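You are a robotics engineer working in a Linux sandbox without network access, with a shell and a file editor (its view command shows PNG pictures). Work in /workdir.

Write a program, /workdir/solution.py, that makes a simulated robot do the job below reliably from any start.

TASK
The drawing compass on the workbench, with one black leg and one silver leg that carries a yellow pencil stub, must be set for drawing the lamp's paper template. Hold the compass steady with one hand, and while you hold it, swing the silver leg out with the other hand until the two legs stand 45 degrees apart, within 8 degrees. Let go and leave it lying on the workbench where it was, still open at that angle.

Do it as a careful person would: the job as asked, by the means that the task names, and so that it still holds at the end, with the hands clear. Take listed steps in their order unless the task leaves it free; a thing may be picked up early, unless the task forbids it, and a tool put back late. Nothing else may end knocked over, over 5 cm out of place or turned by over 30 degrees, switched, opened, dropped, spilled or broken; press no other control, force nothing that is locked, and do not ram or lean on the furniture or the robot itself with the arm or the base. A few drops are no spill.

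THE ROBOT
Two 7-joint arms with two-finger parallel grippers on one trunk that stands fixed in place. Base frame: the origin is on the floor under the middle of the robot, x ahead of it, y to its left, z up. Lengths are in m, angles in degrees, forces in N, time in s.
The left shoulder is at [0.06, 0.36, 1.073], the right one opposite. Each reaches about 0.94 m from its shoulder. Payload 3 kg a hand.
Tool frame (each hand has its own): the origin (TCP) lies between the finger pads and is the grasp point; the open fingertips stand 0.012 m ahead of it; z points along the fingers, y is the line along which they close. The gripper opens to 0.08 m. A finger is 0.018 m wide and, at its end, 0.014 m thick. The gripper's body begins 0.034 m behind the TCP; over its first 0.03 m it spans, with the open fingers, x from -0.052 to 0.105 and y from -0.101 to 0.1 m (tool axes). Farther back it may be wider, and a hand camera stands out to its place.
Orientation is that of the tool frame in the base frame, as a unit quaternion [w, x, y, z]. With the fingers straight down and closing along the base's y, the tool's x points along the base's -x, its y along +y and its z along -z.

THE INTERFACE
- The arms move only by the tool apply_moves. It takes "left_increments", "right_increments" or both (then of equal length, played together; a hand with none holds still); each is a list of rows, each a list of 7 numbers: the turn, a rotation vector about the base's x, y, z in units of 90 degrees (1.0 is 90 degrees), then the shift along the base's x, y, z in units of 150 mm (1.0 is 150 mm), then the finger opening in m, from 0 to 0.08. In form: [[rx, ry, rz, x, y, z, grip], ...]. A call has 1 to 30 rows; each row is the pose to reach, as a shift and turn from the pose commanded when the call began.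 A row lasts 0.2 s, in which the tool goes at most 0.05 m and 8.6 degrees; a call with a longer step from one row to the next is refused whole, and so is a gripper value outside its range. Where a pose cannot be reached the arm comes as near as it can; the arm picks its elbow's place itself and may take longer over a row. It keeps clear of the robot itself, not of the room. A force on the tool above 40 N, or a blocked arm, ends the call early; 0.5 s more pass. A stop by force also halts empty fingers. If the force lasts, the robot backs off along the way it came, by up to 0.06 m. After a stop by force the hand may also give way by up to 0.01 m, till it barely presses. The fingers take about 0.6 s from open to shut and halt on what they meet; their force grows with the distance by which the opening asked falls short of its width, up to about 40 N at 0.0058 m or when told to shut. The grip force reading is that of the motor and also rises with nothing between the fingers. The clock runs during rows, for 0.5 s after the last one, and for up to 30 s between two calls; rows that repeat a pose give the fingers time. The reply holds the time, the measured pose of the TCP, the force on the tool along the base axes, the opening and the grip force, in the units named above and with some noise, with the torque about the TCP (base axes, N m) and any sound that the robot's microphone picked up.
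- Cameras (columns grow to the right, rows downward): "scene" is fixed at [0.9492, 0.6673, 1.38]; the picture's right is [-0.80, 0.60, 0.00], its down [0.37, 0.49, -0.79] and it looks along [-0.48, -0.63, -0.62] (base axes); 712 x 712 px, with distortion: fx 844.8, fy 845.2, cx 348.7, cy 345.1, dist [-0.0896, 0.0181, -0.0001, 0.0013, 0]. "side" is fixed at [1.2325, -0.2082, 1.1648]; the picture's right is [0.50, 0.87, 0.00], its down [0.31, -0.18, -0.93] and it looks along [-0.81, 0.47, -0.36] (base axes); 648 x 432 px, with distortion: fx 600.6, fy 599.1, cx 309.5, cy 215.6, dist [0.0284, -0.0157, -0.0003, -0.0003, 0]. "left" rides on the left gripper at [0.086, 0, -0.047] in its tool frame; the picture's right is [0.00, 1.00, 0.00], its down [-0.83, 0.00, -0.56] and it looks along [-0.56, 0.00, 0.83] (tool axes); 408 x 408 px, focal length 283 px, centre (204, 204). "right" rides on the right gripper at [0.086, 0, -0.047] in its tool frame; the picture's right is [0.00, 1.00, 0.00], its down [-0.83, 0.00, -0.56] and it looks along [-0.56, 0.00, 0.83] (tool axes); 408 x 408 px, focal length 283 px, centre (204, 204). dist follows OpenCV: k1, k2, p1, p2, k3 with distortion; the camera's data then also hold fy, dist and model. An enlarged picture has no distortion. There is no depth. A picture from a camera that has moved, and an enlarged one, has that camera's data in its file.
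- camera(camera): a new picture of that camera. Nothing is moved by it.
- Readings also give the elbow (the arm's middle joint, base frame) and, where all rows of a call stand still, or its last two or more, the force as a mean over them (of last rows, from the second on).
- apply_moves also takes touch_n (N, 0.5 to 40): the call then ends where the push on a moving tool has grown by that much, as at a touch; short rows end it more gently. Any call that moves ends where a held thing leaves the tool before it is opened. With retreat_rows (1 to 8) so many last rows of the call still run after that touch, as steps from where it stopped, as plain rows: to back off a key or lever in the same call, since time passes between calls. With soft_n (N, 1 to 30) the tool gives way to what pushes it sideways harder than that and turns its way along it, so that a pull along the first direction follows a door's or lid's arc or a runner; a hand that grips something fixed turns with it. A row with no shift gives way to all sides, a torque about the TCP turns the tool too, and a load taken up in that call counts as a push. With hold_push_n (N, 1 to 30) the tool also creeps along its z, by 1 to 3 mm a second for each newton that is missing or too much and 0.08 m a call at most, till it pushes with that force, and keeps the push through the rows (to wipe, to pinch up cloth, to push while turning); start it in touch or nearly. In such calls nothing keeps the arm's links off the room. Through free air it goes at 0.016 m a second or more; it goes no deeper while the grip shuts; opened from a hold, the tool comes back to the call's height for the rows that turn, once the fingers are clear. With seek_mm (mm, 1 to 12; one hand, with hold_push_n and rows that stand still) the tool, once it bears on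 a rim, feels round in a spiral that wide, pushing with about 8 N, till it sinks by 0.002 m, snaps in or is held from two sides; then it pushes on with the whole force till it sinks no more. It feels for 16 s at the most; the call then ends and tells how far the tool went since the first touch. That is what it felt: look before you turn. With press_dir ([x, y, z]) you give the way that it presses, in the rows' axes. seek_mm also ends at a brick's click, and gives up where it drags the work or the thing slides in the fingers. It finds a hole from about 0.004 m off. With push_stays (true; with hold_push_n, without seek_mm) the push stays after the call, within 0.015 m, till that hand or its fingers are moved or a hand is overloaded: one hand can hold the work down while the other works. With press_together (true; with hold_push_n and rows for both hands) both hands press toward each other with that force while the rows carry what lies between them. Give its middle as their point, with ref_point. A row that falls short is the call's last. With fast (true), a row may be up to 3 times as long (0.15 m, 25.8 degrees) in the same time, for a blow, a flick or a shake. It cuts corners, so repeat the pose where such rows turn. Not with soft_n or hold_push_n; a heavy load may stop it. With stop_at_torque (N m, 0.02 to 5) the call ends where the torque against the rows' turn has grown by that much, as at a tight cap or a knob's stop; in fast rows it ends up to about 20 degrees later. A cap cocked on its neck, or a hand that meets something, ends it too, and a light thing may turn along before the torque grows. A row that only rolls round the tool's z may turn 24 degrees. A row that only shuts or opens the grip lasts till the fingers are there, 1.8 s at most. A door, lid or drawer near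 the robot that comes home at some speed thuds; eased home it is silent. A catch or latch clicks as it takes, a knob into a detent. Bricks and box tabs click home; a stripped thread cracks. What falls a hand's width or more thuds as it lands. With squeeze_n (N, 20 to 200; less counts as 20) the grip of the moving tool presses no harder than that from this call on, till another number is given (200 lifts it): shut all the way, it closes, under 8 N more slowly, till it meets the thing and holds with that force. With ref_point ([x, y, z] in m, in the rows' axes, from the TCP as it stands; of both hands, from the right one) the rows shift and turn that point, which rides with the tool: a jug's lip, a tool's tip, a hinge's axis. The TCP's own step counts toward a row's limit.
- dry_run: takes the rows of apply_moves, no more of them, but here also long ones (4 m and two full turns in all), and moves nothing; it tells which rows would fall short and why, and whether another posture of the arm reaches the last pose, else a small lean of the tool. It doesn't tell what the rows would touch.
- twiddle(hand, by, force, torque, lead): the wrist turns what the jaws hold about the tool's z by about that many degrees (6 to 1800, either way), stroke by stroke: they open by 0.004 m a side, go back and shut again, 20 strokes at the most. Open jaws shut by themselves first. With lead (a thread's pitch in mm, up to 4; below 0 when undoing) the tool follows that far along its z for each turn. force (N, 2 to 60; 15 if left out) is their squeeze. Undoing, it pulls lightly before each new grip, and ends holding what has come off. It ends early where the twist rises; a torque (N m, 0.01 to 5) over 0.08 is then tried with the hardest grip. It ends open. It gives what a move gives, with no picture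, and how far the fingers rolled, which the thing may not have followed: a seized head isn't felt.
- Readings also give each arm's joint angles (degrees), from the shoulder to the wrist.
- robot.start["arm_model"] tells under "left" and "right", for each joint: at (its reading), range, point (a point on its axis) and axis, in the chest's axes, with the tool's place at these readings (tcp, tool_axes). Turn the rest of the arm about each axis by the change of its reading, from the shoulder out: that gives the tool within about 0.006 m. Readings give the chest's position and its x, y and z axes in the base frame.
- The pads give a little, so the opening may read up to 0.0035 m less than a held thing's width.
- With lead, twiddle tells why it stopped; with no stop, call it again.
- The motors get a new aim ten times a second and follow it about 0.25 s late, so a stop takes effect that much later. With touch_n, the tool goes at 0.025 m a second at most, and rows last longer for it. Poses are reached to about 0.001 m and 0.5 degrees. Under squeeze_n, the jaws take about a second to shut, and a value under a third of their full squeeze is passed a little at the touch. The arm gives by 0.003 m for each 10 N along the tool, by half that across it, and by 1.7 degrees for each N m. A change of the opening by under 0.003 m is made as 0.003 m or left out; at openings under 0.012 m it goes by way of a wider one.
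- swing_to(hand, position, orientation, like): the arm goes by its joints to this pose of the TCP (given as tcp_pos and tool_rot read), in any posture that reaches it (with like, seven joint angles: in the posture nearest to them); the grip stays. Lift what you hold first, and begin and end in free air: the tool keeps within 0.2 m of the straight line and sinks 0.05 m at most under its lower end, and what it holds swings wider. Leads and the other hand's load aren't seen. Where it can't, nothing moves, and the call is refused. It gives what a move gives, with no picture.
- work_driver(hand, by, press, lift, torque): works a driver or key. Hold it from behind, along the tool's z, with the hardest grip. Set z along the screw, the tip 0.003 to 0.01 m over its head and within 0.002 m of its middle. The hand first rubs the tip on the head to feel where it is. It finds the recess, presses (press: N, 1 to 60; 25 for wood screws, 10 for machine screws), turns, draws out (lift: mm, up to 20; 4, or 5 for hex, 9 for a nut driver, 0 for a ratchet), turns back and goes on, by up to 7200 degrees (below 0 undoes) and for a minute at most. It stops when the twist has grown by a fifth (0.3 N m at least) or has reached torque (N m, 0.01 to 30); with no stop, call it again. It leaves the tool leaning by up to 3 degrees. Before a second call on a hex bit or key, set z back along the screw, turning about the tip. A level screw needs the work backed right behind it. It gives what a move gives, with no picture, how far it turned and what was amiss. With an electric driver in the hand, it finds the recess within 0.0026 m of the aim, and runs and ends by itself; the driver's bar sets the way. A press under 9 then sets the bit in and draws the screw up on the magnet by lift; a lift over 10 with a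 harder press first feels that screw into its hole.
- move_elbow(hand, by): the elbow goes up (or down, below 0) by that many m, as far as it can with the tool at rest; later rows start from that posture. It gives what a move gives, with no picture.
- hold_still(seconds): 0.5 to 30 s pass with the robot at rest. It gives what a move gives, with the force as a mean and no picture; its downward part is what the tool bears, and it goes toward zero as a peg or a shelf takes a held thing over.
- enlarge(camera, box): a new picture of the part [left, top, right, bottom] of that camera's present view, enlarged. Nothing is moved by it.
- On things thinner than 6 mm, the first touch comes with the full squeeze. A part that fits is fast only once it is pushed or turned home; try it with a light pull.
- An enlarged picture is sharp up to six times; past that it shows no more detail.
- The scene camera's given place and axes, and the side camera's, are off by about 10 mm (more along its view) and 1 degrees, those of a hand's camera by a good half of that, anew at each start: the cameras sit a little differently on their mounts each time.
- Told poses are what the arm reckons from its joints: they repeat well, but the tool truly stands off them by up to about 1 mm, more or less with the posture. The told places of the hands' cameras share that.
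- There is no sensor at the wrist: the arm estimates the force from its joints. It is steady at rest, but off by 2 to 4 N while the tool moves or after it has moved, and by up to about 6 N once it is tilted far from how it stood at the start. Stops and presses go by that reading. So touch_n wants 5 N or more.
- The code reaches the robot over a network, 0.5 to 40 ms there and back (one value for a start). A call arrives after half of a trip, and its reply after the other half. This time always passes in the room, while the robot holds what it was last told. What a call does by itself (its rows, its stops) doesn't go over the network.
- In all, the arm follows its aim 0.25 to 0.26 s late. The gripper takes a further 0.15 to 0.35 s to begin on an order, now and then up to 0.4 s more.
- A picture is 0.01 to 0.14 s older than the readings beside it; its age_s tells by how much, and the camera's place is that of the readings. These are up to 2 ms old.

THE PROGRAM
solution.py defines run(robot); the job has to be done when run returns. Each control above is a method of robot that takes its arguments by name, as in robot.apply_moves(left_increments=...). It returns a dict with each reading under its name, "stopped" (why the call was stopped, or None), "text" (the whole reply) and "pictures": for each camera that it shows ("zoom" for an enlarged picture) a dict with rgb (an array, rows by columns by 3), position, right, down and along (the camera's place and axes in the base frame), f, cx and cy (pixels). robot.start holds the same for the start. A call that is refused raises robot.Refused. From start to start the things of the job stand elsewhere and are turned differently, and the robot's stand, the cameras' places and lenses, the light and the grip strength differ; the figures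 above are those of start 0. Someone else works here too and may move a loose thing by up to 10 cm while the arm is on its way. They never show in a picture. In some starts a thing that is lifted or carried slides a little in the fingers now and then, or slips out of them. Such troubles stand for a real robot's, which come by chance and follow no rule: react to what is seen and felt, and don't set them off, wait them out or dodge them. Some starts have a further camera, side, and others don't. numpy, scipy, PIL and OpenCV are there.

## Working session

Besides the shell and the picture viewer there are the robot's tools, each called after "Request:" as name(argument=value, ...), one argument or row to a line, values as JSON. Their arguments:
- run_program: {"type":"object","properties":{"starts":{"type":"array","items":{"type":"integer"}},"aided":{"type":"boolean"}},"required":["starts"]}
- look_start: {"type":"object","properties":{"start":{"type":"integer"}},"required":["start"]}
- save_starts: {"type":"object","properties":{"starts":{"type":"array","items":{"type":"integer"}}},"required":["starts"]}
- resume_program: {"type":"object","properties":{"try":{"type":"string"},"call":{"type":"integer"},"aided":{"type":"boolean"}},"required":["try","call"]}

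Start 0 reads:
clock: 0.0
left_tcp_pos: [0.4755, 0.3665, 1.0438]
left_tool_rot: [0.0, 0.0, 1.0, 0.0]
left_force: [0.0, 0.0, 0.0]
left_moment: [0.0, 0.0, 0.0]
left_gripper_width: 0.08
left_grasp_force: 0.0
left_joint angles: [-3.4, -21.1, 2.4, 145.1, 1.0, 56.0, -1.7]
left_elbow: [0.0241, 0.354, 1.3972]
right_tcp_pos: [0.5791, -0.0207, 1.0162]
right_tool_rot: [0.0, 0.0, 1.0, 0.0]
right_force: [0.0, 0.0, 0.0]
right_moment: [0.0, 0.0, 0.0]
right_gripper_width: 0.08
right_grasp_force: 0.0
right_joint angles: [28.9, 15.3, 4.6, 106.7, -1.4, 58.1, 34.1]
right_elbow: [0.1991, -0.276, 1.3559]
chest position: [0.0001, -0.0001, 1.073]
chest axes: [[1.0, 0.0, 0.0], [0.0, 1.0, 0.0], [0.0, 0.0, 1.0]]
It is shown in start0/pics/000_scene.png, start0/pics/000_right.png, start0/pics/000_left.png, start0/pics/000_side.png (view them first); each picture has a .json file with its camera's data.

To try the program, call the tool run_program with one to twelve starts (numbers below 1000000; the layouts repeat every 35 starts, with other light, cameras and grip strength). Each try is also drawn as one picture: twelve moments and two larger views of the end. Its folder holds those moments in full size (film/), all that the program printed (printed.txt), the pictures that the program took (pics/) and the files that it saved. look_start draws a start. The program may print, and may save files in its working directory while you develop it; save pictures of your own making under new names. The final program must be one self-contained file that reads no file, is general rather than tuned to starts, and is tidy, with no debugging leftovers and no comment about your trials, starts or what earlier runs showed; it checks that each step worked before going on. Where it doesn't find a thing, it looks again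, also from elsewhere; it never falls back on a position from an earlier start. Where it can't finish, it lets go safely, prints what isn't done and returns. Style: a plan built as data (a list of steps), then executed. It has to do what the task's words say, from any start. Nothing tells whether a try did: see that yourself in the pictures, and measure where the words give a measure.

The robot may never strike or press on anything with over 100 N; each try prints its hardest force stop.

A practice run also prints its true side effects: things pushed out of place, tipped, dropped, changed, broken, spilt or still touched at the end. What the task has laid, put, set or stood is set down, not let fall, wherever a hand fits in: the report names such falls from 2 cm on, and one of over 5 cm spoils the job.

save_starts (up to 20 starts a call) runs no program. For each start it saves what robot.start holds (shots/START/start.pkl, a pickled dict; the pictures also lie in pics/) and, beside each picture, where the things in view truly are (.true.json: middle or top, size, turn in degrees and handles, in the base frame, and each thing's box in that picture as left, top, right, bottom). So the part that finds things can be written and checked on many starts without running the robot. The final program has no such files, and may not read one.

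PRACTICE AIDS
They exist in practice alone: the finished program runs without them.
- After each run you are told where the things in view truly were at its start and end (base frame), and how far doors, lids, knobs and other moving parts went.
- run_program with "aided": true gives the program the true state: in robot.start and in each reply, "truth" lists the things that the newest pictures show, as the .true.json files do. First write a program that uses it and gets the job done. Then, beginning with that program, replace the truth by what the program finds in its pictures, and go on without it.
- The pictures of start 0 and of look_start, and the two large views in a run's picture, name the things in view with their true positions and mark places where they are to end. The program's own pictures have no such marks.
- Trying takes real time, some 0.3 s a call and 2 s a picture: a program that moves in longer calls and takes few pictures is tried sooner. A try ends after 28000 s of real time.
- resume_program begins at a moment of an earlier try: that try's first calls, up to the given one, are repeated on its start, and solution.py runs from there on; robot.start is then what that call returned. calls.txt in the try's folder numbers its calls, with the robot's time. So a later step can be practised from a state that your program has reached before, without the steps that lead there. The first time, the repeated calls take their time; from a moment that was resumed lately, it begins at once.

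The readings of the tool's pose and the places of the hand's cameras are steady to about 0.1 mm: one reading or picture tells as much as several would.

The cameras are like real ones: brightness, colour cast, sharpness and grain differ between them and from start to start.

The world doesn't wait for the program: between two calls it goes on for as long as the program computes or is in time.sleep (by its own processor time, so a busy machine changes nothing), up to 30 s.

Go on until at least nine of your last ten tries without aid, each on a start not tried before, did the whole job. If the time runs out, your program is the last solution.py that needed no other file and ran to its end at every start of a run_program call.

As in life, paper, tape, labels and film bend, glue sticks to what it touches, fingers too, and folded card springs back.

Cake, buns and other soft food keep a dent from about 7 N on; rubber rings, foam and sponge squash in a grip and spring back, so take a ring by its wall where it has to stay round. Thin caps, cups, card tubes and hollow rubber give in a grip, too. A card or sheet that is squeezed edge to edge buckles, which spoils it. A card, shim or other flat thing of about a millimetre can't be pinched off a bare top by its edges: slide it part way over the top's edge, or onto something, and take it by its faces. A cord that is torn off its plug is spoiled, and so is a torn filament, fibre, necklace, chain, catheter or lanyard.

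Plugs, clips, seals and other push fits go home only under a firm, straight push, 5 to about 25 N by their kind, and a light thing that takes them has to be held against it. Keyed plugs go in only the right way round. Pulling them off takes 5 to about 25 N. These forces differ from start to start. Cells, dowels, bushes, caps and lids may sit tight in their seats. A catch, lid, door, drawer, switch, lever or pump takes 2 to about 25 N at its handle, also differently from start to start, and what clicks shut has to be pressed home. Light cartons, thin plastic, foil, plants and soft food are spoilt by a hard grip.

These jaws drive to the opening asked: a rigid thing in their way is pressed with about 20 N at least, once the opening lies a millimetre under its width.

```bash
cd /workdir; ls -laR . | head -50; for f in start0/pics/*.json; do echo $f; cat $f; echo; done; nproc; python3 -c "import cv2, scipy, numpy; print(cv2.__version__, scipy.__version__, numpy.__version__)"
```

```text
.:
total 16
drwxr-xr-x  4 agent agent 4096 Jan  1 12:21 .
drwxr-xr-x 22 root  root  4096 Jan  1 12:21 ..
drwxr-xr-x  2 agent agent 4096 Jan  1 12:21 pics
drwxr-xr-x  3 agent agent 4096 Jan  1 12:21 start0

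./pics:
total 8
drwxr-xr-x 2 agent agent 4096 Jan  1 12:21 .
drwxr-xr-x 4 agent agent 4096 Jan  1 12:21 ..

./start0:
total 12
drwxr-xr-x 3 agent agent 4096 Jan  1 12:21 .
drwxr-xr-x 4 agent agent 4096 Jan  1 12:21 ..
drwxr-xr-x 2 agent agent 4096 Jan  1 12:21 pics

./start0/pics:
total 1364
drwxr-xr-x 2 agent agent   4096 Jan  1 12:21 .
drwxr-xr-x 3 agent agent   4096 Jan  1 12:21 ..
-rw-r--r-- 1 agent agent    195 Jan  1  1970 000_left.json
-rw-r--r-- 1 agent agent 202562 Jan  1  1970 000_left.png
-rw-r--r-- 1 agent agent    195 Jan  1  1970 000_right.json
-rw-r--r-- 1 agent agent 224640 Jan  1  1970 000_right.png
-rw-r--r-- 1 agent agent    275 Jan  1  1970 000_scene.json
-rw-r--r-- 1 agent agent 564091 Jan  1  1970 000_scene.png
-rw-r--r-- 1 agent agent    277 Jan  1  1970 000_side.json
-rw-r--r-- 1 agent agent 373116 Jan  1  1970 000_side.png
start0/pics/000_left.json
{"position": [0.3905, 0.3673, 1.0906], "right": [0.0029, 1.0, 0.0008], "down": [0.8268, -0.0028, 0.5624], "along": [0.5624, -0.001, -0.8268], "f": 282.6, "cx": 204.0, "cy": 204.0, "age_s": 0.125}
start0/pics/000_right.json
{"position": [0.4934, -0.0212, 1.064], "right": [0.0031, 1.0, 0.0007], "down": [0.8267, -0.003, 0.5626], "along": [0.5626, -0.0012, -0.8267], "f": 282.6, "cx": 204.0, "cy": 204.0, "age_s": 0.117}
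start0/pics/000_scene.json
{"position": [0.9492, 0.6673, 1.38], "right": [-0.7963, 0.6049, 0.0], "down": [0.3741, 0.4925, -0.7858], "along": [-0.4753, -0.6257, -0.6185], "f": 844.8, "cx": 348.7, "cy": 345.1, "fy": 845.2, "dist": [-0.0896, 0.0181, -0.0001, 0.0013, 0], "model": "radial", "age_s": 0.133}
start0/pics/000_side.json
{"position": [1.2325, -0.2082, 1.1648], "right": [0.5012, 0.8653, 0.0], "down": [0.3149, -0.1824, -0.9315], "along": [-0.806, 0.4668, -0.3639], "f": 600.6, "cx": 309.5, "cy": 215.6, "fy": 599.1, "dist": [0.0284, -0.0157, -0.0003, -0.0003, 0], "model": "radial", "age_s": 0.125}
2
4.12.0 1.16.1 2.3.5
```

View /workdir/start0/pics/000_scene.png

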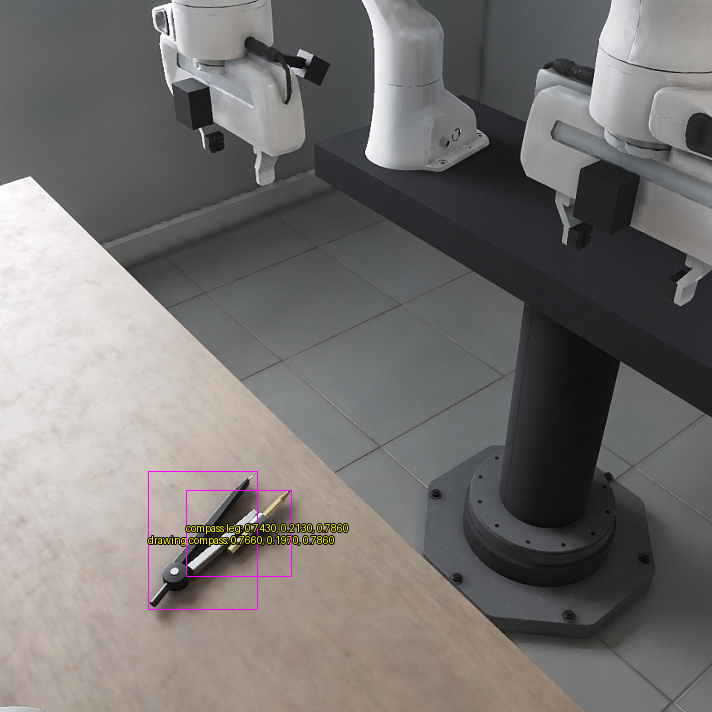

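View /workdir/start0/pics/000_right.png

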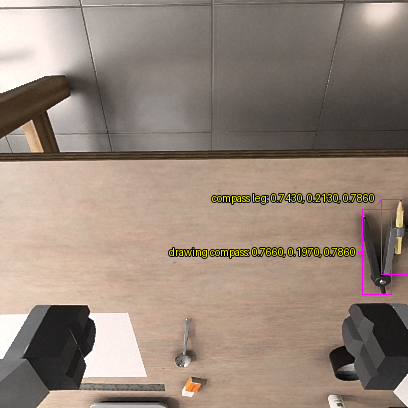

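View /workdir/start0/pics/000_left.png

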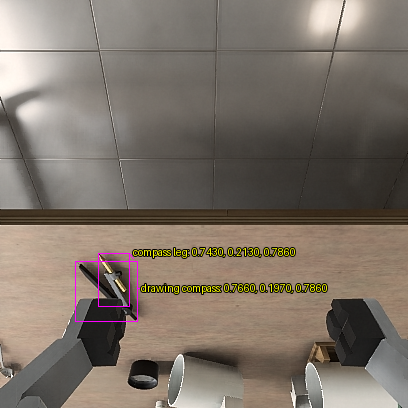

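View /workdir/start0/pics/000_side.png

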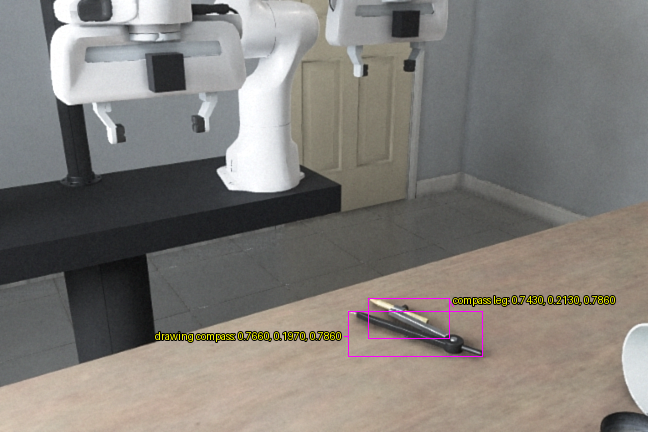

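Request:
save_starts(
  starts=[0,1,2,3,4,5,6,7,8,9,10,11,12,13,14,15,16,17,18,19],
)

```text
shots/0: start.pkl, pics/000_scene.true.json, pics/000_right.true.json, pics/000_left.true.json, pics/000_side.true.json
shots/1: start.pkl, pics/000_scene.true.json, pics/000_right.true.json, pics/000_left.true.json, pics/000_side.true.json
shots/2: start.pkl, pics/000_scene.true.json, pics/000_right.true.json, pics/000_left.true.json, pics/000_side.true.json
shots/3: start.pkl, pics/000_scene.true.json, pics/000_right.true.json, pics/000_left.true.json, pics/000_side.true.json
shots/4: start.pkl, pics/000_scene.true.json, pics/000_right.true.json, pics/000_left.true.json, pics/000_side.true.json
shots/5: start.pkl, pics/000_scene.true.json, pics/000_right.true.json, pics/000_left.true.json, pics/000_side.true.json
shots/6: start.pkl, pics/000_scene.true.json, pics/000_right.true.json, pics/000_left.true.json, pics/000_side.true.json
shots/7: start.pkl, pics/000_scene.true.json, pics/000_right.true.json, pics/000_left.true.json, pics/000_side.true.json
shots/8: start.pkl, pics/000_scene.true.json, pics/000_right.true.json, pics/000_left.true.json, pics/000_side.true.json
shots/9: start.pkl, pics/000_scene.true.json, pics/000_right.true.json, pics/000_left.true.json, pics/000_side.true.json
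shots/10: start.pkl, pics/000_scene.true.json, pics/000_right.true.json, pics/000_left.true.json, pics/000_side.true.json
shots/11: start.pkl, pics/000_scene.true.json, pics/000_right.true.json, pics/000_left.true.json, pics/000_side.true.json
shots/12: start.pkl, pics/000_scene.true.json, pics/000_right.true.json, pics/000_left.true.json, pics/000_side.true.json
shots/13: start.pkl, pics/000_scene.true.json, pics/000_right.true.json, pics/000_left.true.json, pics/000_side.true.json
shots/14: start.pkl, pics/000_scene.true.json, pics/000_right.true.json, pics/000_left.true.json, pics/000_side.true.json
shots/15: start.pkl, pics/000_scene.true.json, pics/000_right.true.json, pics/000_left.true.json, pics/000_side.true.json
shots/16: start.pkl, pics/000_scene.true.json, pics/000_right.true.json, pics/000_left.true.json, pics/000_side.true.json
shots/17: start.pkl, pics/000_scene.true.json, pics/000_right.true.json, pics/000_left.true.json, pics/000_side.true.json
shots/18: start.pkl, pics/000_scene.true.json, pics/000_right.true.json, pics/000_left.true.json, pics/000_side.true.json
shots/19: start.pkl, pics/000_scene.true.json, pics/000_right.true.json, pics/000_left.true.json, pics/000_side.true.json
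```

```bash
cd /workdir; ls -R shots/0; for f in shots/0/pics/*.true.json; do echo $f; cat $f; echo; done; python3 -c "
import pickle
d=pickle.load(open('shots/0/start.pkl','rb'))
for k,v in d.items():
    if k=='pictures':
        for c,p in v.items(): print(c,{a:(b if a!='rgb' else b.shape) for a,b in p.items()})
    else: print(k,repr(v))
"
```

```text
shots/0:
pics
start.pkl

shots/0/pics:
000_left.json
000_left.png
000_left.true.json
000_right.json
000_right.png
000_right.true.json
000_scene.json
000_scene.png
000_scene.true.json
000_side.json
000_side.png
000_side.true.json
shots/0/pics/000_left.true.json
{"time_s": 0.0, "things": [{"name": "drawing compass", "centre": [0.766, 0.197, 0.786], "size": [0.167, 0.022, 0.012], "yaw": -155.0, "tilt": 0, "foot_top_z": [0.78, 0.792], "box": [75, 261, 137, 321]}, {"name": "compass leg", "centre": [0.743, 0.213, 0.786], "handles": [[0.743, 0.213, 0.786]], "moves": "turns", "axis": [0.0, 0.0, -1.0], "pivot": [0.813, 0.219, 0.786], "now": 12.0, "shut_open": [0.0, 75.0], "box": [98, 253, 129, 306]}]}
shots/0/pics/000_right.true.json
{"time_s": 0.0, "things": [{"name": "drawing compass", "centre": [0.766, 0.197, 0.786], "size": [0.167, 0.022, 0.012], "yaw": -155.0, "tilt": 0, "foot_top_z": [0.78, 0.792], "box": [362, 209, 391, 294]}, {"name": "compass leg", "centre": [0.743, 0.213, 0.786], "handles": [[0.743, 0.213, 0.786]], "moves": "turns", "axis": [0.0, 0.0, -1.0], "pivot": [0.813, 0.219, 0.786], "now": 12.0, "shut_open": [0.0, 75.0], "box": [381, 199, 408, 274]}]}
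shots/0/pics/000_scene.true.json
{"time_s": 0.0, "things": [{"name": "drawing compass", "centre": [0.766, 0.197, 0.786], "size": [0.167, 0.022, 0.012], "yaw": -155.0, "tilt": 0, "foot_top_z": [0.78, 0.792], "box": [148, 471, 257, 609]}, {"name": "compass leg", "centre": [0.743, 0.213, 0.786], "handles": [[0.743, 0.213, 0.786]], "moves": "turns", "axis": [0.0, 0.0, -1.0], "pivot": [0.813, 0.219, 0.786], "now": 12.0, "shut_open": [0.0, 75.0], "box": [186, 490, 291, 576]}]}
shots/0/pics/000_side.true.json
{"time_s": 0.0, "things": [{"name": "drawing compass", "centre": [0.766, 0.197, 0.786], "size": [0.167, 0.022, 0.012], "yaw": -155.0, "tilt": 0, "foot_top_z": [0.78, 0.792], "box": [348, 311, 482, 356]}, {"name": "compass leg", "centre": [0.743, 0.213, 0.786], "handles": [[0.743, 0.213, 0.786]], "moves": "turns", "axis": [0.0, 0.0, -1.0], "pivot": [0.813, 0.219, 0.786], "now": 12.0, "shut_open": [0.0, 75.0], "box": [368, 298, 449, 338]}]}
stopped None
text 'clock: 0.0\nleft_tcp_pos: [0.4755, 0.3665, 1.0438]\nleft_tool_rot: [0.0, 0.0, 1.0, 0.0]\nleft_force: [0.0, 0.0, 0.0]\nleft_moment: [0.0, 0.0, 0.0]\nleft_gripper_width: 0.08\nleft_grasp_force: 0.0\nleft_joint angles: [-3.4, -21.1, 2.4, 145.1, 1.0, 56.0, -1.7]\nleft_elbow: [0.0241, 0.354, 1.3972]\nright_tcp_pos: [0.5791, -0.0207, 1.0162]\nright_tool_rot: [0.0, 0.0, 1.0, 0.0]\nright_force: [0.0, 0.0, 0.0]\nright_moment: [0.0, 0.0, 0.0]\nright_gripper_width: 0.08\nright_grasp_force: 0.0\nright_joint angles: [28.9, 15.3, 4.6, 106.7, -1.4, 58.1, 34.1]\nright_elbow: [0.1991, -0.276, 1.3559]\nchest position: [0.0001, -0.0001, 1.073]\nchest axes: [[1.0, 0.0, 0.0], [0.0, 1.0, 0.0], [0.0, 0.0, 1.0]]'
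clock 0.0
left_tcp_pos [0.4755, 0.3665, 1.0438]
left_tool_rot [0.0, 0.0, 1.0, 0.0]
left_force [0.0, 0.0, 0.0]
left_moment [0.0, 0.0, 0.0]
left_gripper_width 0.08
left_grasp_force 0.0
left_joint angles [-3.4, -21.1, 2.4, 145.1, 1.0, 56.0, -1.7]
left_elbow [0.0241, 0.354, 1.3972]
right_tcp_pos [0.5791, -0.0207, 1.0162]
right_tool_rot [0.0, 0.0, 1.0, 0.0]
right_force [0.0, 0.0, 0.0]
right_moment [0.0, 0.0, 0.0]
right_gripper_width 0.08
right_grasp_force 0.0
right_joint angles [28.9, 15.3, 4.6, 106.7, -1.4, 58.1, 34.1]
right_elbow [0.1991, -0.276, 1.3559]
chest position [0.0001, -0.0001, 1.073]
chest axes [[1.0, 0.0, 0.0], [0.0, 1.0, 0.0], [0.0, 0.0, 1.0]]
scene {'position': array([0.9492, 0.6673, 1.38  ]), 'right': array([-0.7963,  0.6049,  0.    ]), 'down': array([ 0.3741,  0.4925, -0.7858]), 'along': array([-0.4753, -0.6257, -0.6185]), 'f': 844.8, 'cx': 348.7, 'cy': 345.1, 'fy': 845.2, 'dist': array([-0.0896,  0.0181, -0.0001,  0.0013,  0.    ]), 'model': 'radial', 'age_s': 0.133, 'rgb': (712, 712, 3)}
right {'position': array([ 0.4934, -0.0212,  1.064 ]), 'right': array([3.1e-03, 1.0e+00, 7.0e-04]), 'down': array([ 0.8267, -0.003 ,  0.5626]), 'along': array([ 0.5626, -0.0012, -0.8267]), 'f': 282.6, 'cx': 204.0, 'cy': 204.0, 'age_s': 0.117, 'rgb': (408, 408, 3)}
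left {'position': array([0.3905, 0.3673, 1.0906]), 'right': array([2.9e-03, 1.0e+00, 8.0e-04]), 'down': array([ 0.8268, -0.0028,  0.5624]), 'along': array([ 0.5624, -0.001 , -0.8268]), 'f': 282.6, 'cx': 204.0, 'cy': 204.0, 'age_s': 0.125, 'rgb': (408, 408, 3)}
side {'position': array([ 1.2325, -0.2082,  1.1648]), 'right': array([0.5012, 0.8653, 0.    ]), 'down': array([ 0.3149, -0.1824, -0.9315]), 'along': array([-0.806 ,  0.4668, -0.3639]), 'f': 600.6, 'cx': 309.5, 'cy': 215.6, 'fy': 599.1, 'dist': array([ 0.0284, -0.0157, -0.0003, -0.0003,  0.    ]), 'model': 'radial', 'age_s': 0.125, 'rgb': (432, 648, 3)}
arm_model {'left': {'at': [-3.4, -21.08, 2.42, 145.11, 1.04, 55.96, -1.73], 'range': [[-164.0, 164.0], [-99.0, 99.0], [-164.0, 164.0], [6.0, 174.0], [-164.0, 164.0], [-33.0, 179.0], [-209.0, 119.0]], 'point': [[0.06, 0.36, 0.0], [0.06, 0.36, 0.0], [-0.0535, 0.3533, 0.2948], [0.0235, 0.3543, 0.3245], [0.3878, 0.3638, 0.1779], [0.3878, 0.3638, 0.1779], [0.4757, 0.3665, 0.0709]], 'axis': [[0.0, 0.0, -1.0], [-0.0594, 0.9982, 0.0], [0.3591, 0.0214, -0.9331], [-0.02, 0.9997, 0.0152], [-0.8283, -0.0251, 0.5597], [-0.0302, 0.9995, 0.0001], [0.0, -0.0001, 1.0]], 'slides': [False, False, False, False, False, False, False], 'tcp': [0.4757, 0.3665, -0.0291], 'tool_axes': [[-1.0, 0.0, 0.0], [0.0, 1.0, 0.0001], [0.0, 0.0001, -1.0]]}, 'right': {'at': [28.87, 15.28, 4.64, 106.68, -1.44, 58.08, 34.13], 'range': [[-164.0, 164.0], [-99.0, 99.0], [-164.0, 164.0], [6.0, 174.0], [-164.0, 164.0], [-33.0, 179.0], [-209.0, 119.0]], 'point': [[0.06, -0.36, 0.0], [0.06, -0.36, 0.0], [0.1329, -0.3198, 0.3048], [0.1991, -0.2756, 0.2832], [0.5063, -0.0701, 0.1503], [0.5063, -0.0701, 0.1503], [0.5792, -0.0207, 0.0433]], 'axis': [[0.0, 0.0, 1.0], [-0.4829, 0.8757, 0.0], [0.2307, 0.1272, 0.9647], [-0.5497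, 0.8351, 0.0213], [0.7029, 0.4761, -0.5284], [-0.5608, 0.8279, 0.0], [0.0002, 0.0002, -1.0]], 'slides': [False, False, False, False, False, False, False], 'tcp': [0.5792, -0.0207, -0.0567], 'tool_axes': [[-1.0, 0.0002, -0.0002], [0.0002, 1.0, 0.0002], [0.0002, 0.0002, -1.0]]}}
```

Request:
save_starts(
  starts=[20,21,22,23,24,25,26,27,28,29,30,31,32,33,34],
)

```text
shots/20: start.pkl, pics/000_scene.true.json, pics/000_right.true.json, pics/000_left.true.json, pics/000_side.true.json
shots/21: start.pkl, pics/000_scene.true.json, pics/000_right.true.json, pics/000_left.true.json, pics/000_side.true.json
shots/22: start.pkl, pics/000_scene.true.json, pics/000_right.true.json, pics/000_left.true.json, pics/000_side.true.json
shots/23: start.pkl, pics/000_scene.true.json, pics/000_right.true.json, pics/000_left.true.json, pics/000_side.true.json
shots/24: start.pkl, pics/000_scene.true.json, pics/000_right.true.json, pics/000_left.true.json, pics/000_side.true.json
shots/25: start.pkl, pics/000_scene.true.json, pics/000_right.true.json, pics/000_left.true.json, pics/000_side.true.json
shots/26: start.pkl, pics/000_scene.true.json, pics/000_right.true.json, pics/000_left.true.json, pics/000_side.true.json
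shots/27: start.pkl, pics/000_scene.true.json, pics/000_right.true.json, pics/000_left.true.json, pics/000_side.true.json
shots/28: start.pkl, pics/000_scene.true.json, pics/000_right.true.json, pics/000_left.true.json, pics/000_side.true.json
shots/29: start.pkl, pics/000_scene.true.json, pics/000_right.true.json, pics/000_left.true.json, pics/000_side.true.json
shots/30: start.pkl, pics/000_scene.true.json, pics/000_right.true.json, pics/000_left.true.json, pics/000_side.true.json
shots/31: start.pkl, pics/000_scene.true.json, pics/000_right.true.json, pics/000_left.true.json, pics/000_side.true.json
shots/32: start.pkl, pics/000_scene.true.json, pics/000_right.true.json, pics/000_left.true.json, pics/000_side.true.json
shots/33: start.pkl, pics/000_scene.true.json, pics/000_right.true.json, pics/000_left.true.json, pics/000_side.true.json
shots/34: start.pkl, pics/000_scene.true.json, pics/000_right.true.json, pics/000_left.true.json, pics/000_side.true.json
```

```bash
cd /workdir; cat > summ.py <<'E'
import pickle,json,glob,numpy as np,os
for s in sorted(int(x) for x in os.listdir('shots')):
    d=pickle.load(open(f'shots/{s}/start.pkl','rb'))
    th={}
    seen=[]
    for f in glob.glob(f'shots/{s}/pics/*.true.json'):
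        for t in json.load(open(f))['things']:
            th[t['name']]=t
            if t['name']=='drawing compass': seen.append(f.split('_')[-1].split('.')[0])
    c=th.get('drawing compass');l=th.get('compass leg')
    print(s,list(d['pictures']),seen,list(th))
    print('   ',c['centre'],c['size'],c['yaw'],c['foot_top_z'],'|',l['centre'],l['pivot'],l['axis'],l['now'],l['shut_open'], d['left_tcp_pos'],d['right_tcp_pos'],d['chest position'])
E
python3 summ.py
```

```text
0 ['scene', 'right', 'left', 'side'] ['side', 'scene', 'right', 'left'] ['drawing compass', 'compass leg']
    [0.766, 0.197, 0.786] [0.167, 0.022, 0.012] -155.0 [0.78, 0.792] | [0.743, 0.213, 0.786] [0.813, 0.219, 0.786] [0.0, 0.0, -1.0] 12.0 [0.0, 75.0] [0.4755, 0.3665, 1.0438] [0.5791, -0.0207, 1.0162] [0.0001, -0.0001, 1.073]
1 ['scene', 'right', 'left', 'side'] ['side', 'scene', 'right', 'left'] ['drawing compass', 'compass leg', 'pipe lamp body', 'teaspoon']
    [0.833, 0.11, 0.786] [0.167, 0.022, 0.012] -62.0 [0.78, 0.792] | [0.819, 0.086, 0.786] [0.809, 0.156, 0.786] [0.0, 0.0, -1.0] 12.0 [0.0, 75.0] [0.5731, 0.2624, 0.9827] [0.5686, -0.1187, 1.0098] [0.0, -0.0002, 1.073]
2 ['scene', 'right', 'left', 'side'] ['side', 'scene', 'right', 'left'] ['drawing compass', 'compass leg', 'pipe lamp body', 'small powder cup']
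    [0.696, -0.003, 0.786] [0.167, 0.022, 0.012] -73.0 [0.78, 0.792] | [0.677, -0.025, 0.786] [0.681, 0.046, 0.786] [0.0, 0.0, -1.0] 12.0 [0.0, 75.0] [0.638, 0.2366, 1.0074] [0.5391, -0.2219, 1.0489] [-0.0, -0.0002, 1.0732]
3 ['scene', 'right', 'left', 'side'] ['side', 'scene', 'right', 'left'] ['drawing compass', 'compass leg']
    [0.855, -0.02, 0.786] [0.167, 0.022, 0.012] -103.0 [0.778, 0.794] | [0.828, -0.029, 0.784] [0.866, 0.03, 0.787] [0.07, 0.0, -1.0] 12.0 [0.0, 75.0] [0.5071, 0.2451, 1.0654] [0.545, -0.2346, 0.9689] [0.0, -0.0001, 1.0732]
4 ['scene', 'right', 'left', 'side'] ['side', 'scene', 'right', 'left'] ['drawing compass', 'compass leg']
    [0.858, 0.051, 0.786] [0.167, 0.022, 0.012] -84.0 [0.78, 0.792] | [0.836, 0.033, 0.786] [0.853, 0.102, 0.786] [0.0, 0.0, -1.0] 12.0 [0.0, 75.0] [0.5823, 0.3483, 1.0466] [0.4895, -0.1773, 0.9963] [-0.0, 0.0, 1.073]
5 ['scene', 'right', 'left', 'side'] ['side', 'scene', 'right', 'left'] ['drawing compass', 'compass leg']
    [0.678, 0.147, 0.786] [0.167, 0.022, 0.012] -52.0 [0.78, 0.792] | [0.668, 0.121, 0.786] [0.646, 0.188, 0.786] [0.0, 0.0, -1.0] 12.0 [0.0, 75.0] [0.5261, 0.3751, 0.9753] [0.4065, -0.0587, 1.0564] [-0.0001, -0.0, 1.0731]
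6 ['scene', 'right', 'left', 'side'] ['side', 'scene', 'right', 'left'] ['drawing compass', 'compass leg', 'teaspoon']
    [0.784, 0.172, 0.786] [0.167, 0.022, 0.012] 157.0 [0.78, 0.792] | [0.78, 0.2, 0.786] [0.831, 0.152, 0.786] [0.0, 0.0, -1.0] 12.0 [0.0, 75.0] [0.5191, 0.3368, 1.0298] [0.6114, -0.1567, 1.0676] [-0.0001, 0.0, 1.0731]
7 ['scene', 'right', 'left', 'side'] ['side', 'scene', 'right', 'left'] ['drawing compass', 'compass leg']
    [0.702, 0.253, 0.786] [0.167, 0.022, 0.012] -173.0 [0.78, 0.792] | [0.684, 0.275, 0.786] [0.753, 0.259, 0.786] [0.0, 0.0, -1.0] 12.0 [0.0, 75.0] [0.4482, 0.4094, 0.9868] [0.634, -0.0019, 1.0743] [0.0, 0.0, 1.073]
8 ['scene', 'right', 'left', 'side'] ['side', 'scene', 'right', 'left'] ['drawing compass', 'compass leg', 'pencil']
    [0.82, -0.017, 0.786] [0.167, 0.022, 0.012] 99.0 [0.78, 0.792] | [0.842, 0.001, 0.786] [0.828, -0.068, 0.786] [0.0, 0.0, -1.0] 12.0 [0.0, 75.0] [0.5025, 0.2295, 1.0063] [0.6113, -0.3196, 1.0522] [-0.0001, 0.0, 1.073]
9 ['scene', 'right', 'left', 'side'] ['side', 'scene', 'right', 'left'] ['drawing compass', 'compass leg']
    [0.872, 0.078, 0.786] [0.167, 0.022, 0.012] -39.0 [0.78, 0.792] | [0.869, 0.049, 0.786] [0.832, 0.11, 0.786] [0.0, 0.0, -1.0] 12.0 [0.0, 75.0] [0.5225, 0.3158, 1.0549] [0.5456, -0.1652, 1.041] [-0.0001, -0.0001, 1.0731]
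10 ['scene', 'right', 'left', 'side'] ['side', 'scene', 'right', 'left'] ['drawing compass', 'compass leg', 'teaspoon']
    [0.701, 0.287, 0.786] [0.167, 0.022, 0.012] 7.0 [0.78, 0.792] | [0.719, 0.265, 0.786] [0.65, 0.281, 0.786] [0.0, 0.0, -1.0] 12.0 [0.0, 75.0] [0.4859, 0.4994, 0.9799] [0.5989, 0.0062, 0.9744] [0.0, 0.0, 1.0728]
11 ['scene', 'right', 'left', 'side'] ['side', 'scene', 'right', 'left'] ['drawing compass', 'compass leg']
    [0.773, 0.11, 0.786] [0.167, 0.022, 0.012] -171.0 [0.78, 0.792] | [0.755, 0.131, 0.786] [0.824, 0.118, 0.786] [0.0, 0.0, -1.0] 12.0 [0.0, 75.0] [0.5561, 0.4087, 0.9705] [0.5291, -0.1585, 1.0382] [0.0, -0.0002, 1.0731]
12 ['scene', 'right', 'left', 'side'] ['side', 'scene', 'right', 'left'] ['drawing compass', 'compass leg']
    [0.723, -0.108, 0.786] [0.167, 0.022, 0.012] 7.0 [0.78, 0.792] | [0.741, -0.13, 0.786] [0.672, -0.114, 0.786] [0.0, 0.0, -1.0] 12.0 [0.0, 75.0] [0.6273, 0.1636, 1.0181] [0.4431, -0.3584, 1.0708] [0.0, 0.0001, 1.073]
13 ['scene', 'right', 'left', 'side'] ['side', 'scene', 'right', 'left'] ['drawing compass', 'compass leg']
    [0.772, -0.044, 0.786] [0.167, 0.022, 0.012] -132.0 [0.78, 0.792] | [0.744, -0.039, 0.786] [0.807, -0.006, 0.786] [0.0, 0.0, -1.0] 12.0 [0.0, 75.0] [0.4904, 0.1767, 1.0409] [0.5584, -0.236, 1.0009] [-0.0002, -0.0001, 1.0731]
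14 ['scene', 'right', 'left', 'side'] ['side', 'scene', 'right', 'left'] ['drawing compass', 'compass leg']
    [0.668, 0.113, 0.786] [0.167, 0.022, 0.012] -172.0 [0.78, 0.792] | [0.65, 0.135, 0.786] [0.719, 0.12, 0.786] [0.0, 0.0, -1.0] 12.0 [0.0, 75.0] [0.5277, 0.3137, 1.0518] [0.48, -0.0692, 1.0327] [-0.0, 0.0, 1.0731]
15 ['scene', 'right', 'left', 'side'] ['side', 'scene', 'right', 'left'] ['drawing compass', 'compass leg', 'small powder cup', 'pipe lamp body']
    [0.706, -0.105, 0.786] [0.167, 0.022, 0.012] 142.0 [0.78, 0.792] | [0.709, -0.077, 0.786] [0.746, -0.137, 0.786] [0.0, 0.0, -1.0] 12.0 [0.0, 75.0] [0.6647, 0.1895, 1.0066] [0.4776, -0.2962, 1.0232] [-0.0001, 0.0001, 1.073]
16 ['scene', 'right', 'left', 'side'] ['side', 'scene', 'right', 'left'] ['drawing compass', 'compass leg', 'pencil']
    [0.871, -0.038, 0.786] [0.167, 0.022, 0.012] -12.0 [0.78, 0.792] | [0.881, -0.065, 0.786] [0.821, -0.027, 0.786] [0.0, 0.0, -1.0] 12.0 [0.0, 75.0] [0.6325, 0.1921, 1.0536] [0.5542, -0.2492, 0.9794] [0.0001, 0.0, 1.073]
17 ['scene', 'right', 'left', 'side'] ['side', 'scene', 'right', 'left'] ['drawing compass', 'compass leg']
    [0.692, -0.067, 0.786] [0.167, 0.022, 0.012] -179.0 [0.78, 0.792] | [0.677, -0.043, 0.786] [0.744, -0.066, 0.786] [0.0, 0.0, -1.0] 12.0 [0.0, 75.0] [0.5499, 0.1623, 0.9984] [0.5395, -0.2233, 0.9985] [0.0001, 0.0001, 1.0728]
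18 ['scene', 'right', 'left', 'side'] ['side', 'scene', 'right', 'left'] ['drawing compass', 'compass leg']
    [0.763, -0.097, 0.786] [0.167, 0.022, 0.012] 52.0 [0.78, 0.792] | [0.791, -0.101, 0.786] [0.731, -0.138, 0.786] [0.0, 0.0, -1.0] 12.0 [0.0, 75.0] [0.5633, 0.1974, 1.0151] [0.4712, -0.3494, 0.9879] [0.0, -0.0003, 1.0731]
19 ['scene', 'right', 'left', 'side'] ['side', 'scene', 'right', 'left'] ['drawing compass', 'compass leg']
    [0.755, 0.136, 0.786] [0.167, 0.022, 0.012] -49.0 [0.78, 0.792] | [0.746, 0.109, 0.786] [0.721, 0.175, 0.786] [0.0, 0.0, -1.0] 12.0 [0.0, 75.0] [0.5331, 0.3675, 1.0703] [0.4801, -0.0683, 1.0178] [0.0001, 0.0002, 1.073]
20 ['scene', 'right', 'left', 'side'] ['side', 'scene', 'right', 'left'] ['drawing compass', 'compass leg', 'pipe lamp body']
    [0.806, -0.132, 0.786] [0.167, 0.022, 0.012] -166.0 [0.78, 0.792] | [0.786, -0.112, 0.786] [0.856, -0.119, 0.786] [0.0, 0.0, -1.0] 12.0 [0.0, 75.0] [0.643, 0.1994, 1.0679] [0.5464, -0.3397, 1.066] [0.0, 0.0, 1.0731]
21 ['scene', 'right', 'left', 'side'] ['side', 'scene', 'right', 'left'] ['drawing compass', 'compass leg']
    [0.706, 0.167, 0.786] [0.167, 0.022, 0.012] -141.0 [0.78, 0.792] | [0.679, 0.177, 0.786] [0.746, 0.2, 0.786] [0.0, 0.0, -1.0] 12.0 [0.0, 75.0] [0.443, 0.366, 1.0604] [0.4825, -0.0508, 0.996] [0.0001, -0.0001, 1.0731]
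22 ['scene', 'right', 'left', 'side'] ['side', 'scene', 'right', 'left'] ['drawing compass', 'compass leg']
    [0.709, -0.177, 0.786] [0.167, 0.022, 0.012] -47.0 [0.78, 0.792] | [0.702, -0.204, 0.786] [0.674, -0.139, 0.786] [0.0, 0.0, -1.0] 12.0 [0.0, 75.0] [0.6465, 0.1053, 1.0729] [0.4263, -0.3626, 1.041] [-0.0, 0.0001, 1.0729]
23 ['scene', 'right', 'left', 'side'] ['side', 'scene', 'right', 'left'] ['drawing compass', 'compass leg', 'pipe lamp body', 'small powder cup', 'marked pipe']
    [0.756, -0.08, 0.786] [0.167, 0.022, 0.012] 100.0 [0.78, 0.792] | [0.777, -0.062, 0.786] [0.765, -0.131, 0.786] [0.0, 0.0, -1.0] 12.0 [0.0, 75.0] [0.6482, 0.2588, 0.9768] [0.4981, -0.2288, 1.0771] [0.0001, 0.0001, 1.073]
24 ['scene', 'right', 'left', 'side'] ['side', 'scene', 'right', 'left'] ['drawing compass', 'compass leg']
    [0.853, 0.01, 0.786] [0.167, 0.022, 0.012] -55.0 [0.78, 0.792] | [0.841, -0.016, 0.786] [0.823, 0.052, 0.786] [0.0, 0.0, -1.0] 12.0 [0.0, 75.0] [0.4584, 0.2417, 1.0625] [0.5477, -0.1805, 1.0552] [-0.0001, -0.0, 1.0727]
25 ['scene', 'right', 'left', 'side'] ['side', 'scene', 'right', 'left'] ['drawing compass', 'compass leg', 'teaspoon']
    [0.819, -0.004, 0.786] [0.167, 0.022, 0.012] 145.0 [0.78, 0.792] | [0.82, 0.025, 0.786] [0.861, -0.033, 0.786] [0.0, 0.0, -1.0] 12.0 [0.0, 75.0] [0.5832, 0.3104, 0.9868] [0.6185, -0.1869, 1.0194] [0.0, -0.0001, 1.0731]
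26 ['scene', 'right', 'left', 'side'] ['side', 'scene', 'right', 'left'] ['drawing compass', 'compass leg', 'marked pipe', 'teaspoon', 'pipe lamp body', 'pipe cradle']
    [0.672, 0.113, 0.786] [0.167, 0.022, 0.012] 50.0 [0.78, 0.792] | [0.7, 0.109, 0.786] [0.639, 0.073, 0.786] [0.0, 0.0, -1.0] 12.0 [0.0, 75.0] [0.5673, 0.3578, 0.9889] [0.5706, -0.1948, 0.9765] [0.0, -0.0001, 1.0729]
27 ['scene', 'right', 'left', 'side'] ['side', 'scene', 'right', 'left'] ['drawing compass', 'compass leg', 'paper sheet']
    [0.708, -0.095, 0.786] [0.167, 0.022, 0.012] -169.0 [0.78, 0.792] | [0.689, -0.074, 0.786] [0.759, -0.085, 0.786] [0.0, 0.0, -1.0] 12.0 [0.0, 75.0] [0.5048, 0.1555, 1.0047] [0.5807, -0.32, 0.9962] [0.0, -0.0, 1.0729]
28 ['scene', 'right', 'left', 'side'] ['side', 'scene', 'right', 'left'] ['drawing compass', 'compass leg']
    [0.761, 0.091, 0.786] [0.167, 0.022, 0.012] 17.0 [0.78, 0.792] | [0.783, 0.072, 0.786] [0.712, 0.076, 0.786] [0.0, 0.0, -1.0] 12.0 [0.0, 75.0] [0.6256, 0.2949, 1.0412] [0.5484, -0.1235, 1.0667] [0.0001, -0.0001, 1.073]
29 ['scene', 'right', 'left', 'side'] ['side', 'scene', 'right', 'left'] ['drawing compass', 'compass leg', 'pipe lamp body']
    [0.777, -0.017, 0.786] [0.167, 0.022, 0.012] -97.0 [0.78, 0.792] | [0.751, -0.029, 0.786] [0.783, 0.034, 0.786] [0.0, 0.0, -1.0] 12.0 [0.0, 75.0] [0.5904, 0.3068, 1.0089] [0.5283, -0.2933, 1.0165] [-0.0001, 0.0, 1.0731]
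30 ['scene', 'right', 'left', 'side'] ['side', 'scene', 'right', 'left'] ['drawing compass', 'compass leg']
    [0.707, 0.182, 0.786] [0.167, 0.022, 0.012] 77.0 [0.78, 0.792] | [0.734, 0.191, 0.786] [0.695, 0.132, 0.786] [0.0, 0.0, -1.0] 12.0 [0.0, 75.0] [0.4715, 0.3665, 1.0221] [0.4838, -0.0357, 1.0276] [0.0001, 0.0, 1.0729]
31 ['scene', 'right', 'left', 'side'] ['side', 'scene', 'right', 'left'] ['drawing compass', 'compass leg']
    [0.793, -0.079, 0.786] [0.167, 0.022, 0.012] 75.0 [0.78, 0.792] | [0.821, -0.071, 0.786] [0.78, -0.129, 0.786] [0.0, 0.0, -1.0] 12.0 [0.0, 75.0] [0.5697, 0.1116, 1.0086] [0.4974, -0.2259, 1.0726] [0.0001, -0.0001, 1.073]
32 ['scene', 'right', 'left', 'side'] ['side', 'scene', 'right', 'left'] ['drawing compass', 'compass leg']
    [0.778, -0.148, 0.786] [0.167, 0.022, 0.012] -100.0 [0.78, 0.792] | [0.751, -0.158, 0.786] [0.787, -0.097, 0.786] [0.0, 0.0, -1.0] 12.0 [0.0, 75.0] [0.5741, 0.1423, 1.0638] [0.4633, -0.2747, 1.0609] [0.0001, 0.0001, 1.0729]
33 ['scene', 'right', 'left', 'side'] ['side', 'scene', 'right', 'left'] ['drawing compass', 'compass leg']
    [0.79, 0.087, 0.786] [0.167, 0.022, 0.012] -46.0 [0.78, 0.792] | [0.783, 0.059, 0.786] [0.754, 0.124, 0.786] [0.0, 0.0, -1.0] 12.0 [0.0, 75.0] [0.5253, 0.3232, 1.057] [0.4877, -0.1924, 1.0736] [0.0001, 0.0, 1.0732]
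34 ['scene', 'right', 'left', 'side'] ['side', 'scene', 'right', 'left'] ['drawing compass', 'compass leg']
    [0.727, 0.151, 0.786] [0.167, 0.022, 0.012] -176.0 [0.78, 0.792] | [0.71, 0.174, 0.786] [0.778, 0.155, 0.786] [0.0, 0.0, -1.0] 12.0 [0.0, 75.0] [0.5817, 0.3799, 1.0765] [0.4799, -0.0726, 0.9885] [-0.0002, -0.0001, 1.0732]
```

```bash
cd /workdir; cat > mont.py <<'E'
import pickle,json,glob,numpy as np,os,cv2
def tile(ims,n):
    h,w=ims[0].shape[:2]
    while len(ims)%n: ims.append(np.zeros_like(ims[0]))
    return np.vstack([np.hstack(ims[i:i+n]) for i in range(0,len(ims),n)])
if __name__=='__main__':
    ims=[]
    for s in range(35):
        d=pickle.load(open(f'shots/{s}/start.pkl','rb'))
        im=cv2.resize(np.ascontiguousarray(d['pictures']['scene']['rgb'][...,::-1]),(280,280),interpolation=cv2.INTER_AREA)
        cv2.putText(im,str(s),(5,20),0,0.7,(0,0,255),2)
        ims.append(im)
        p=d['pictures']
        print(s,p['scene']['position'],p['scene']['rgb'].shape,p['scene']['f'],p['left']['rgb'].shape,p['left']['f'],p['side']['position'])
    cv2.imwrite('pics/m_scene.png',tile(ims,7))
E
python3 mont.py
```

```text
0 [0.9492 0.6673 1.38  ] (712, 712, 3) 844.8 (408, 408, 3) 282.6 [ 1.2325 -0.2082  1.1648]
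1 [0.8117 0.5963 1.358 ] (712, 712, 3) 890.1 (408, 408, 3) 282.6 [ 1.2247 -0.2784  1.2065]
2 [0.2277 0.5154 1.2677] (712, 712, 3) 851.6 (408, 408, 3) 282.6 [ 1.1929 -0.2205  1.0972]
3 [1.1735 0.1229 1.5213] (712, 712, 3) 879.6 (408, 408, 3) 282.6 [0.8857 0.7181 1.1451]
4 [1.1488 0.3216 1.4991] (712, 712, 3) 842.8 (408, 408, 3) 282.6 [1.028  0.7521 1.0957]
5 [0.8224 0.5802 1.4669] (712, 712, 3) 890.1 (408, 408, 3) 282.6 [ 0.8703 -0.484   1.0746]
6 [0.869  0.6887 1.3532] (712, 712, 3) 862.9 (408, 408, 3) 282.6 [ 0.9107 -0.5922  1.1592]
7 [0.9868 0.6516 1.3379] (712, 712, 3) 861.7 (408, 408, 3) 282.6 [1.2664 0.0094 1.1335]
8 [1.2363 0.2153 1.4206] (712, 712, 3) 774.8 (408, 408, 3) 282.6 [ 1.1036 -0.6881  1.0627]
9 [1.1713 0.1587 1.572 ] (712, 712, 3) 851.8 (408, 408, 3) 282.6 [1.2855 0.6062 1.0607]
10 [ 1.0297 -0.0588  1.4335] (712, 712, 3) 890.1 (408, 408, 3) 282.6 [1.0906 0.7598 1.1171]
11 [ 1.2728 -0.0424  1.4075] (712, 712, 3) 779.0 (408, 408, 3) 282.6 [ 0.8189 -0.5722  1.2413]
12 [0.9866 0.4101 1.406 ] (712, 712, 3) 890.1 (408, 408, 3) 282.6 [ 0.9025 -0.8012  1.1272]
13 [ 1.0255 -0.4137  1.4293] (712, 712, 3) 815.2 (408, 408, 3) 282.6 [0.9017 0.6232 1.1324]
14 [1.1469 0.0739 1.2895] (712, 712, 3) 890.1 (408, 408, 3) 282.6 [ 0.7874 -0.4961  1.0916]
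15 [ 1.2165 -0.2342  1.3144] (712, 712, 3) 742.7 (408, 408, 3) 282.6 [0.2768 0.5426 1.1807]
16 [1.0386 0.6794 1.7105] (712, 712, 3) 890.1 (408, 408, 3) 282.6 [ 1.3123 -0.4921  1.0647]
17 [ 1.2576 -0.5527  1.5128] (712, 712, 3) 890.1 (408, 408, 3) 282.6 [ 1.2597 -0.0386  1.0462]
18 [1.2309 0.0944 1.3993] (712, 712, 3) 831.7 (408, 408, 3) 282.6 [ 0.5744 -0.8278  1.0502]
19 [0.8378 0.6528 1.4064] (712, 712, 3) 890.1 (408, 408, 3) 282.6 [ 1.0767 -0.3818  1.1349]
20 [ 1.1704 -0.2303  1.5455] (712, 712, 3) 712.1 (408, 408, 3) 282.6 [1.033  0.5947 1.184 ]
21 [ 0.8154 -0.2838  1.4745] (712, 712, 3) 873.8 (408, 408, 3) 282.6 [ 1.2964 -0.0177  1.078 ]
22 [1.1455 0.0104 1.4192] (712, 712, 3) 880.5 (408, 408, 3) 282.6 [ 0.9338 -0.7288  1.2183]
23 [ 1.0244 -0.5357  1.3043] (712, 712, 3) 884.4 (408, 408, 3) 282.6 [1.1195 0.5631 1.1758]
24 [ 0.9671 -0.4108  1.4988] (712, 712, 3) 757.7 (408, 408, 3) 282.6 [0.6513 0.7861 1.0748]
25 [1.1727 0.5002 1.3178] (712, 712, 3) 779.5 (408, 408, 3) 282.6 [ 1.1761 -0.4982  1.0819]
26 [ 0.8569 -0.3092  1.4649] (712, 712, 3) 890.1 (408, 408, 3) 282.6 [1.14   0.4772 1.12  ]
27 [0.9334 0.3502 1.3973] (712, 712, 3) 871.7 (408, 408, 3) 282.6 [ 1.2003 -0.4278  1.1335]
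28 [ 1.0384 -0.3099  1.395 ] (712, 712, 3) 890.1 (408, 408, 3) 282.6 [0.9656 0.7191 1.051 ]
29 [1.2468 0.2465 1.3238] (712, 712, 3) 746.1 (408, 408, 3) 282.6 [ 0.9274 -0.6526  1.1866]
30 [1.0763 0.0929 1.4417] (712, 712, 3) 890.1 (408, 408, 3) 282.6 [1.1827 0.5327 1.0543]
31 [ 1.146  -0.0392  1.4683] (712, 712, 3) 885.7 (408, 408, 3) 282.6 [ 0.2178 -0.5839  1.0932]
32 [ 1.1348 -0.4524  1.303 ] (712, 712, 3) 832.6 (408, 408, 3) 282.6 [1.1847 0.3163 1.2274]
33 [1.1702 0.1468 1.5312] (712, 712, 3) 813.2 (408, 408, 3) 282.6 [0.3376 0.7585 1.0646]
34 [1.1761 0.1403 1.4106] (712, 712, 3) 840.0 (408, 408, 3) 282.6 [0.9305 0.763  1.1755]
```

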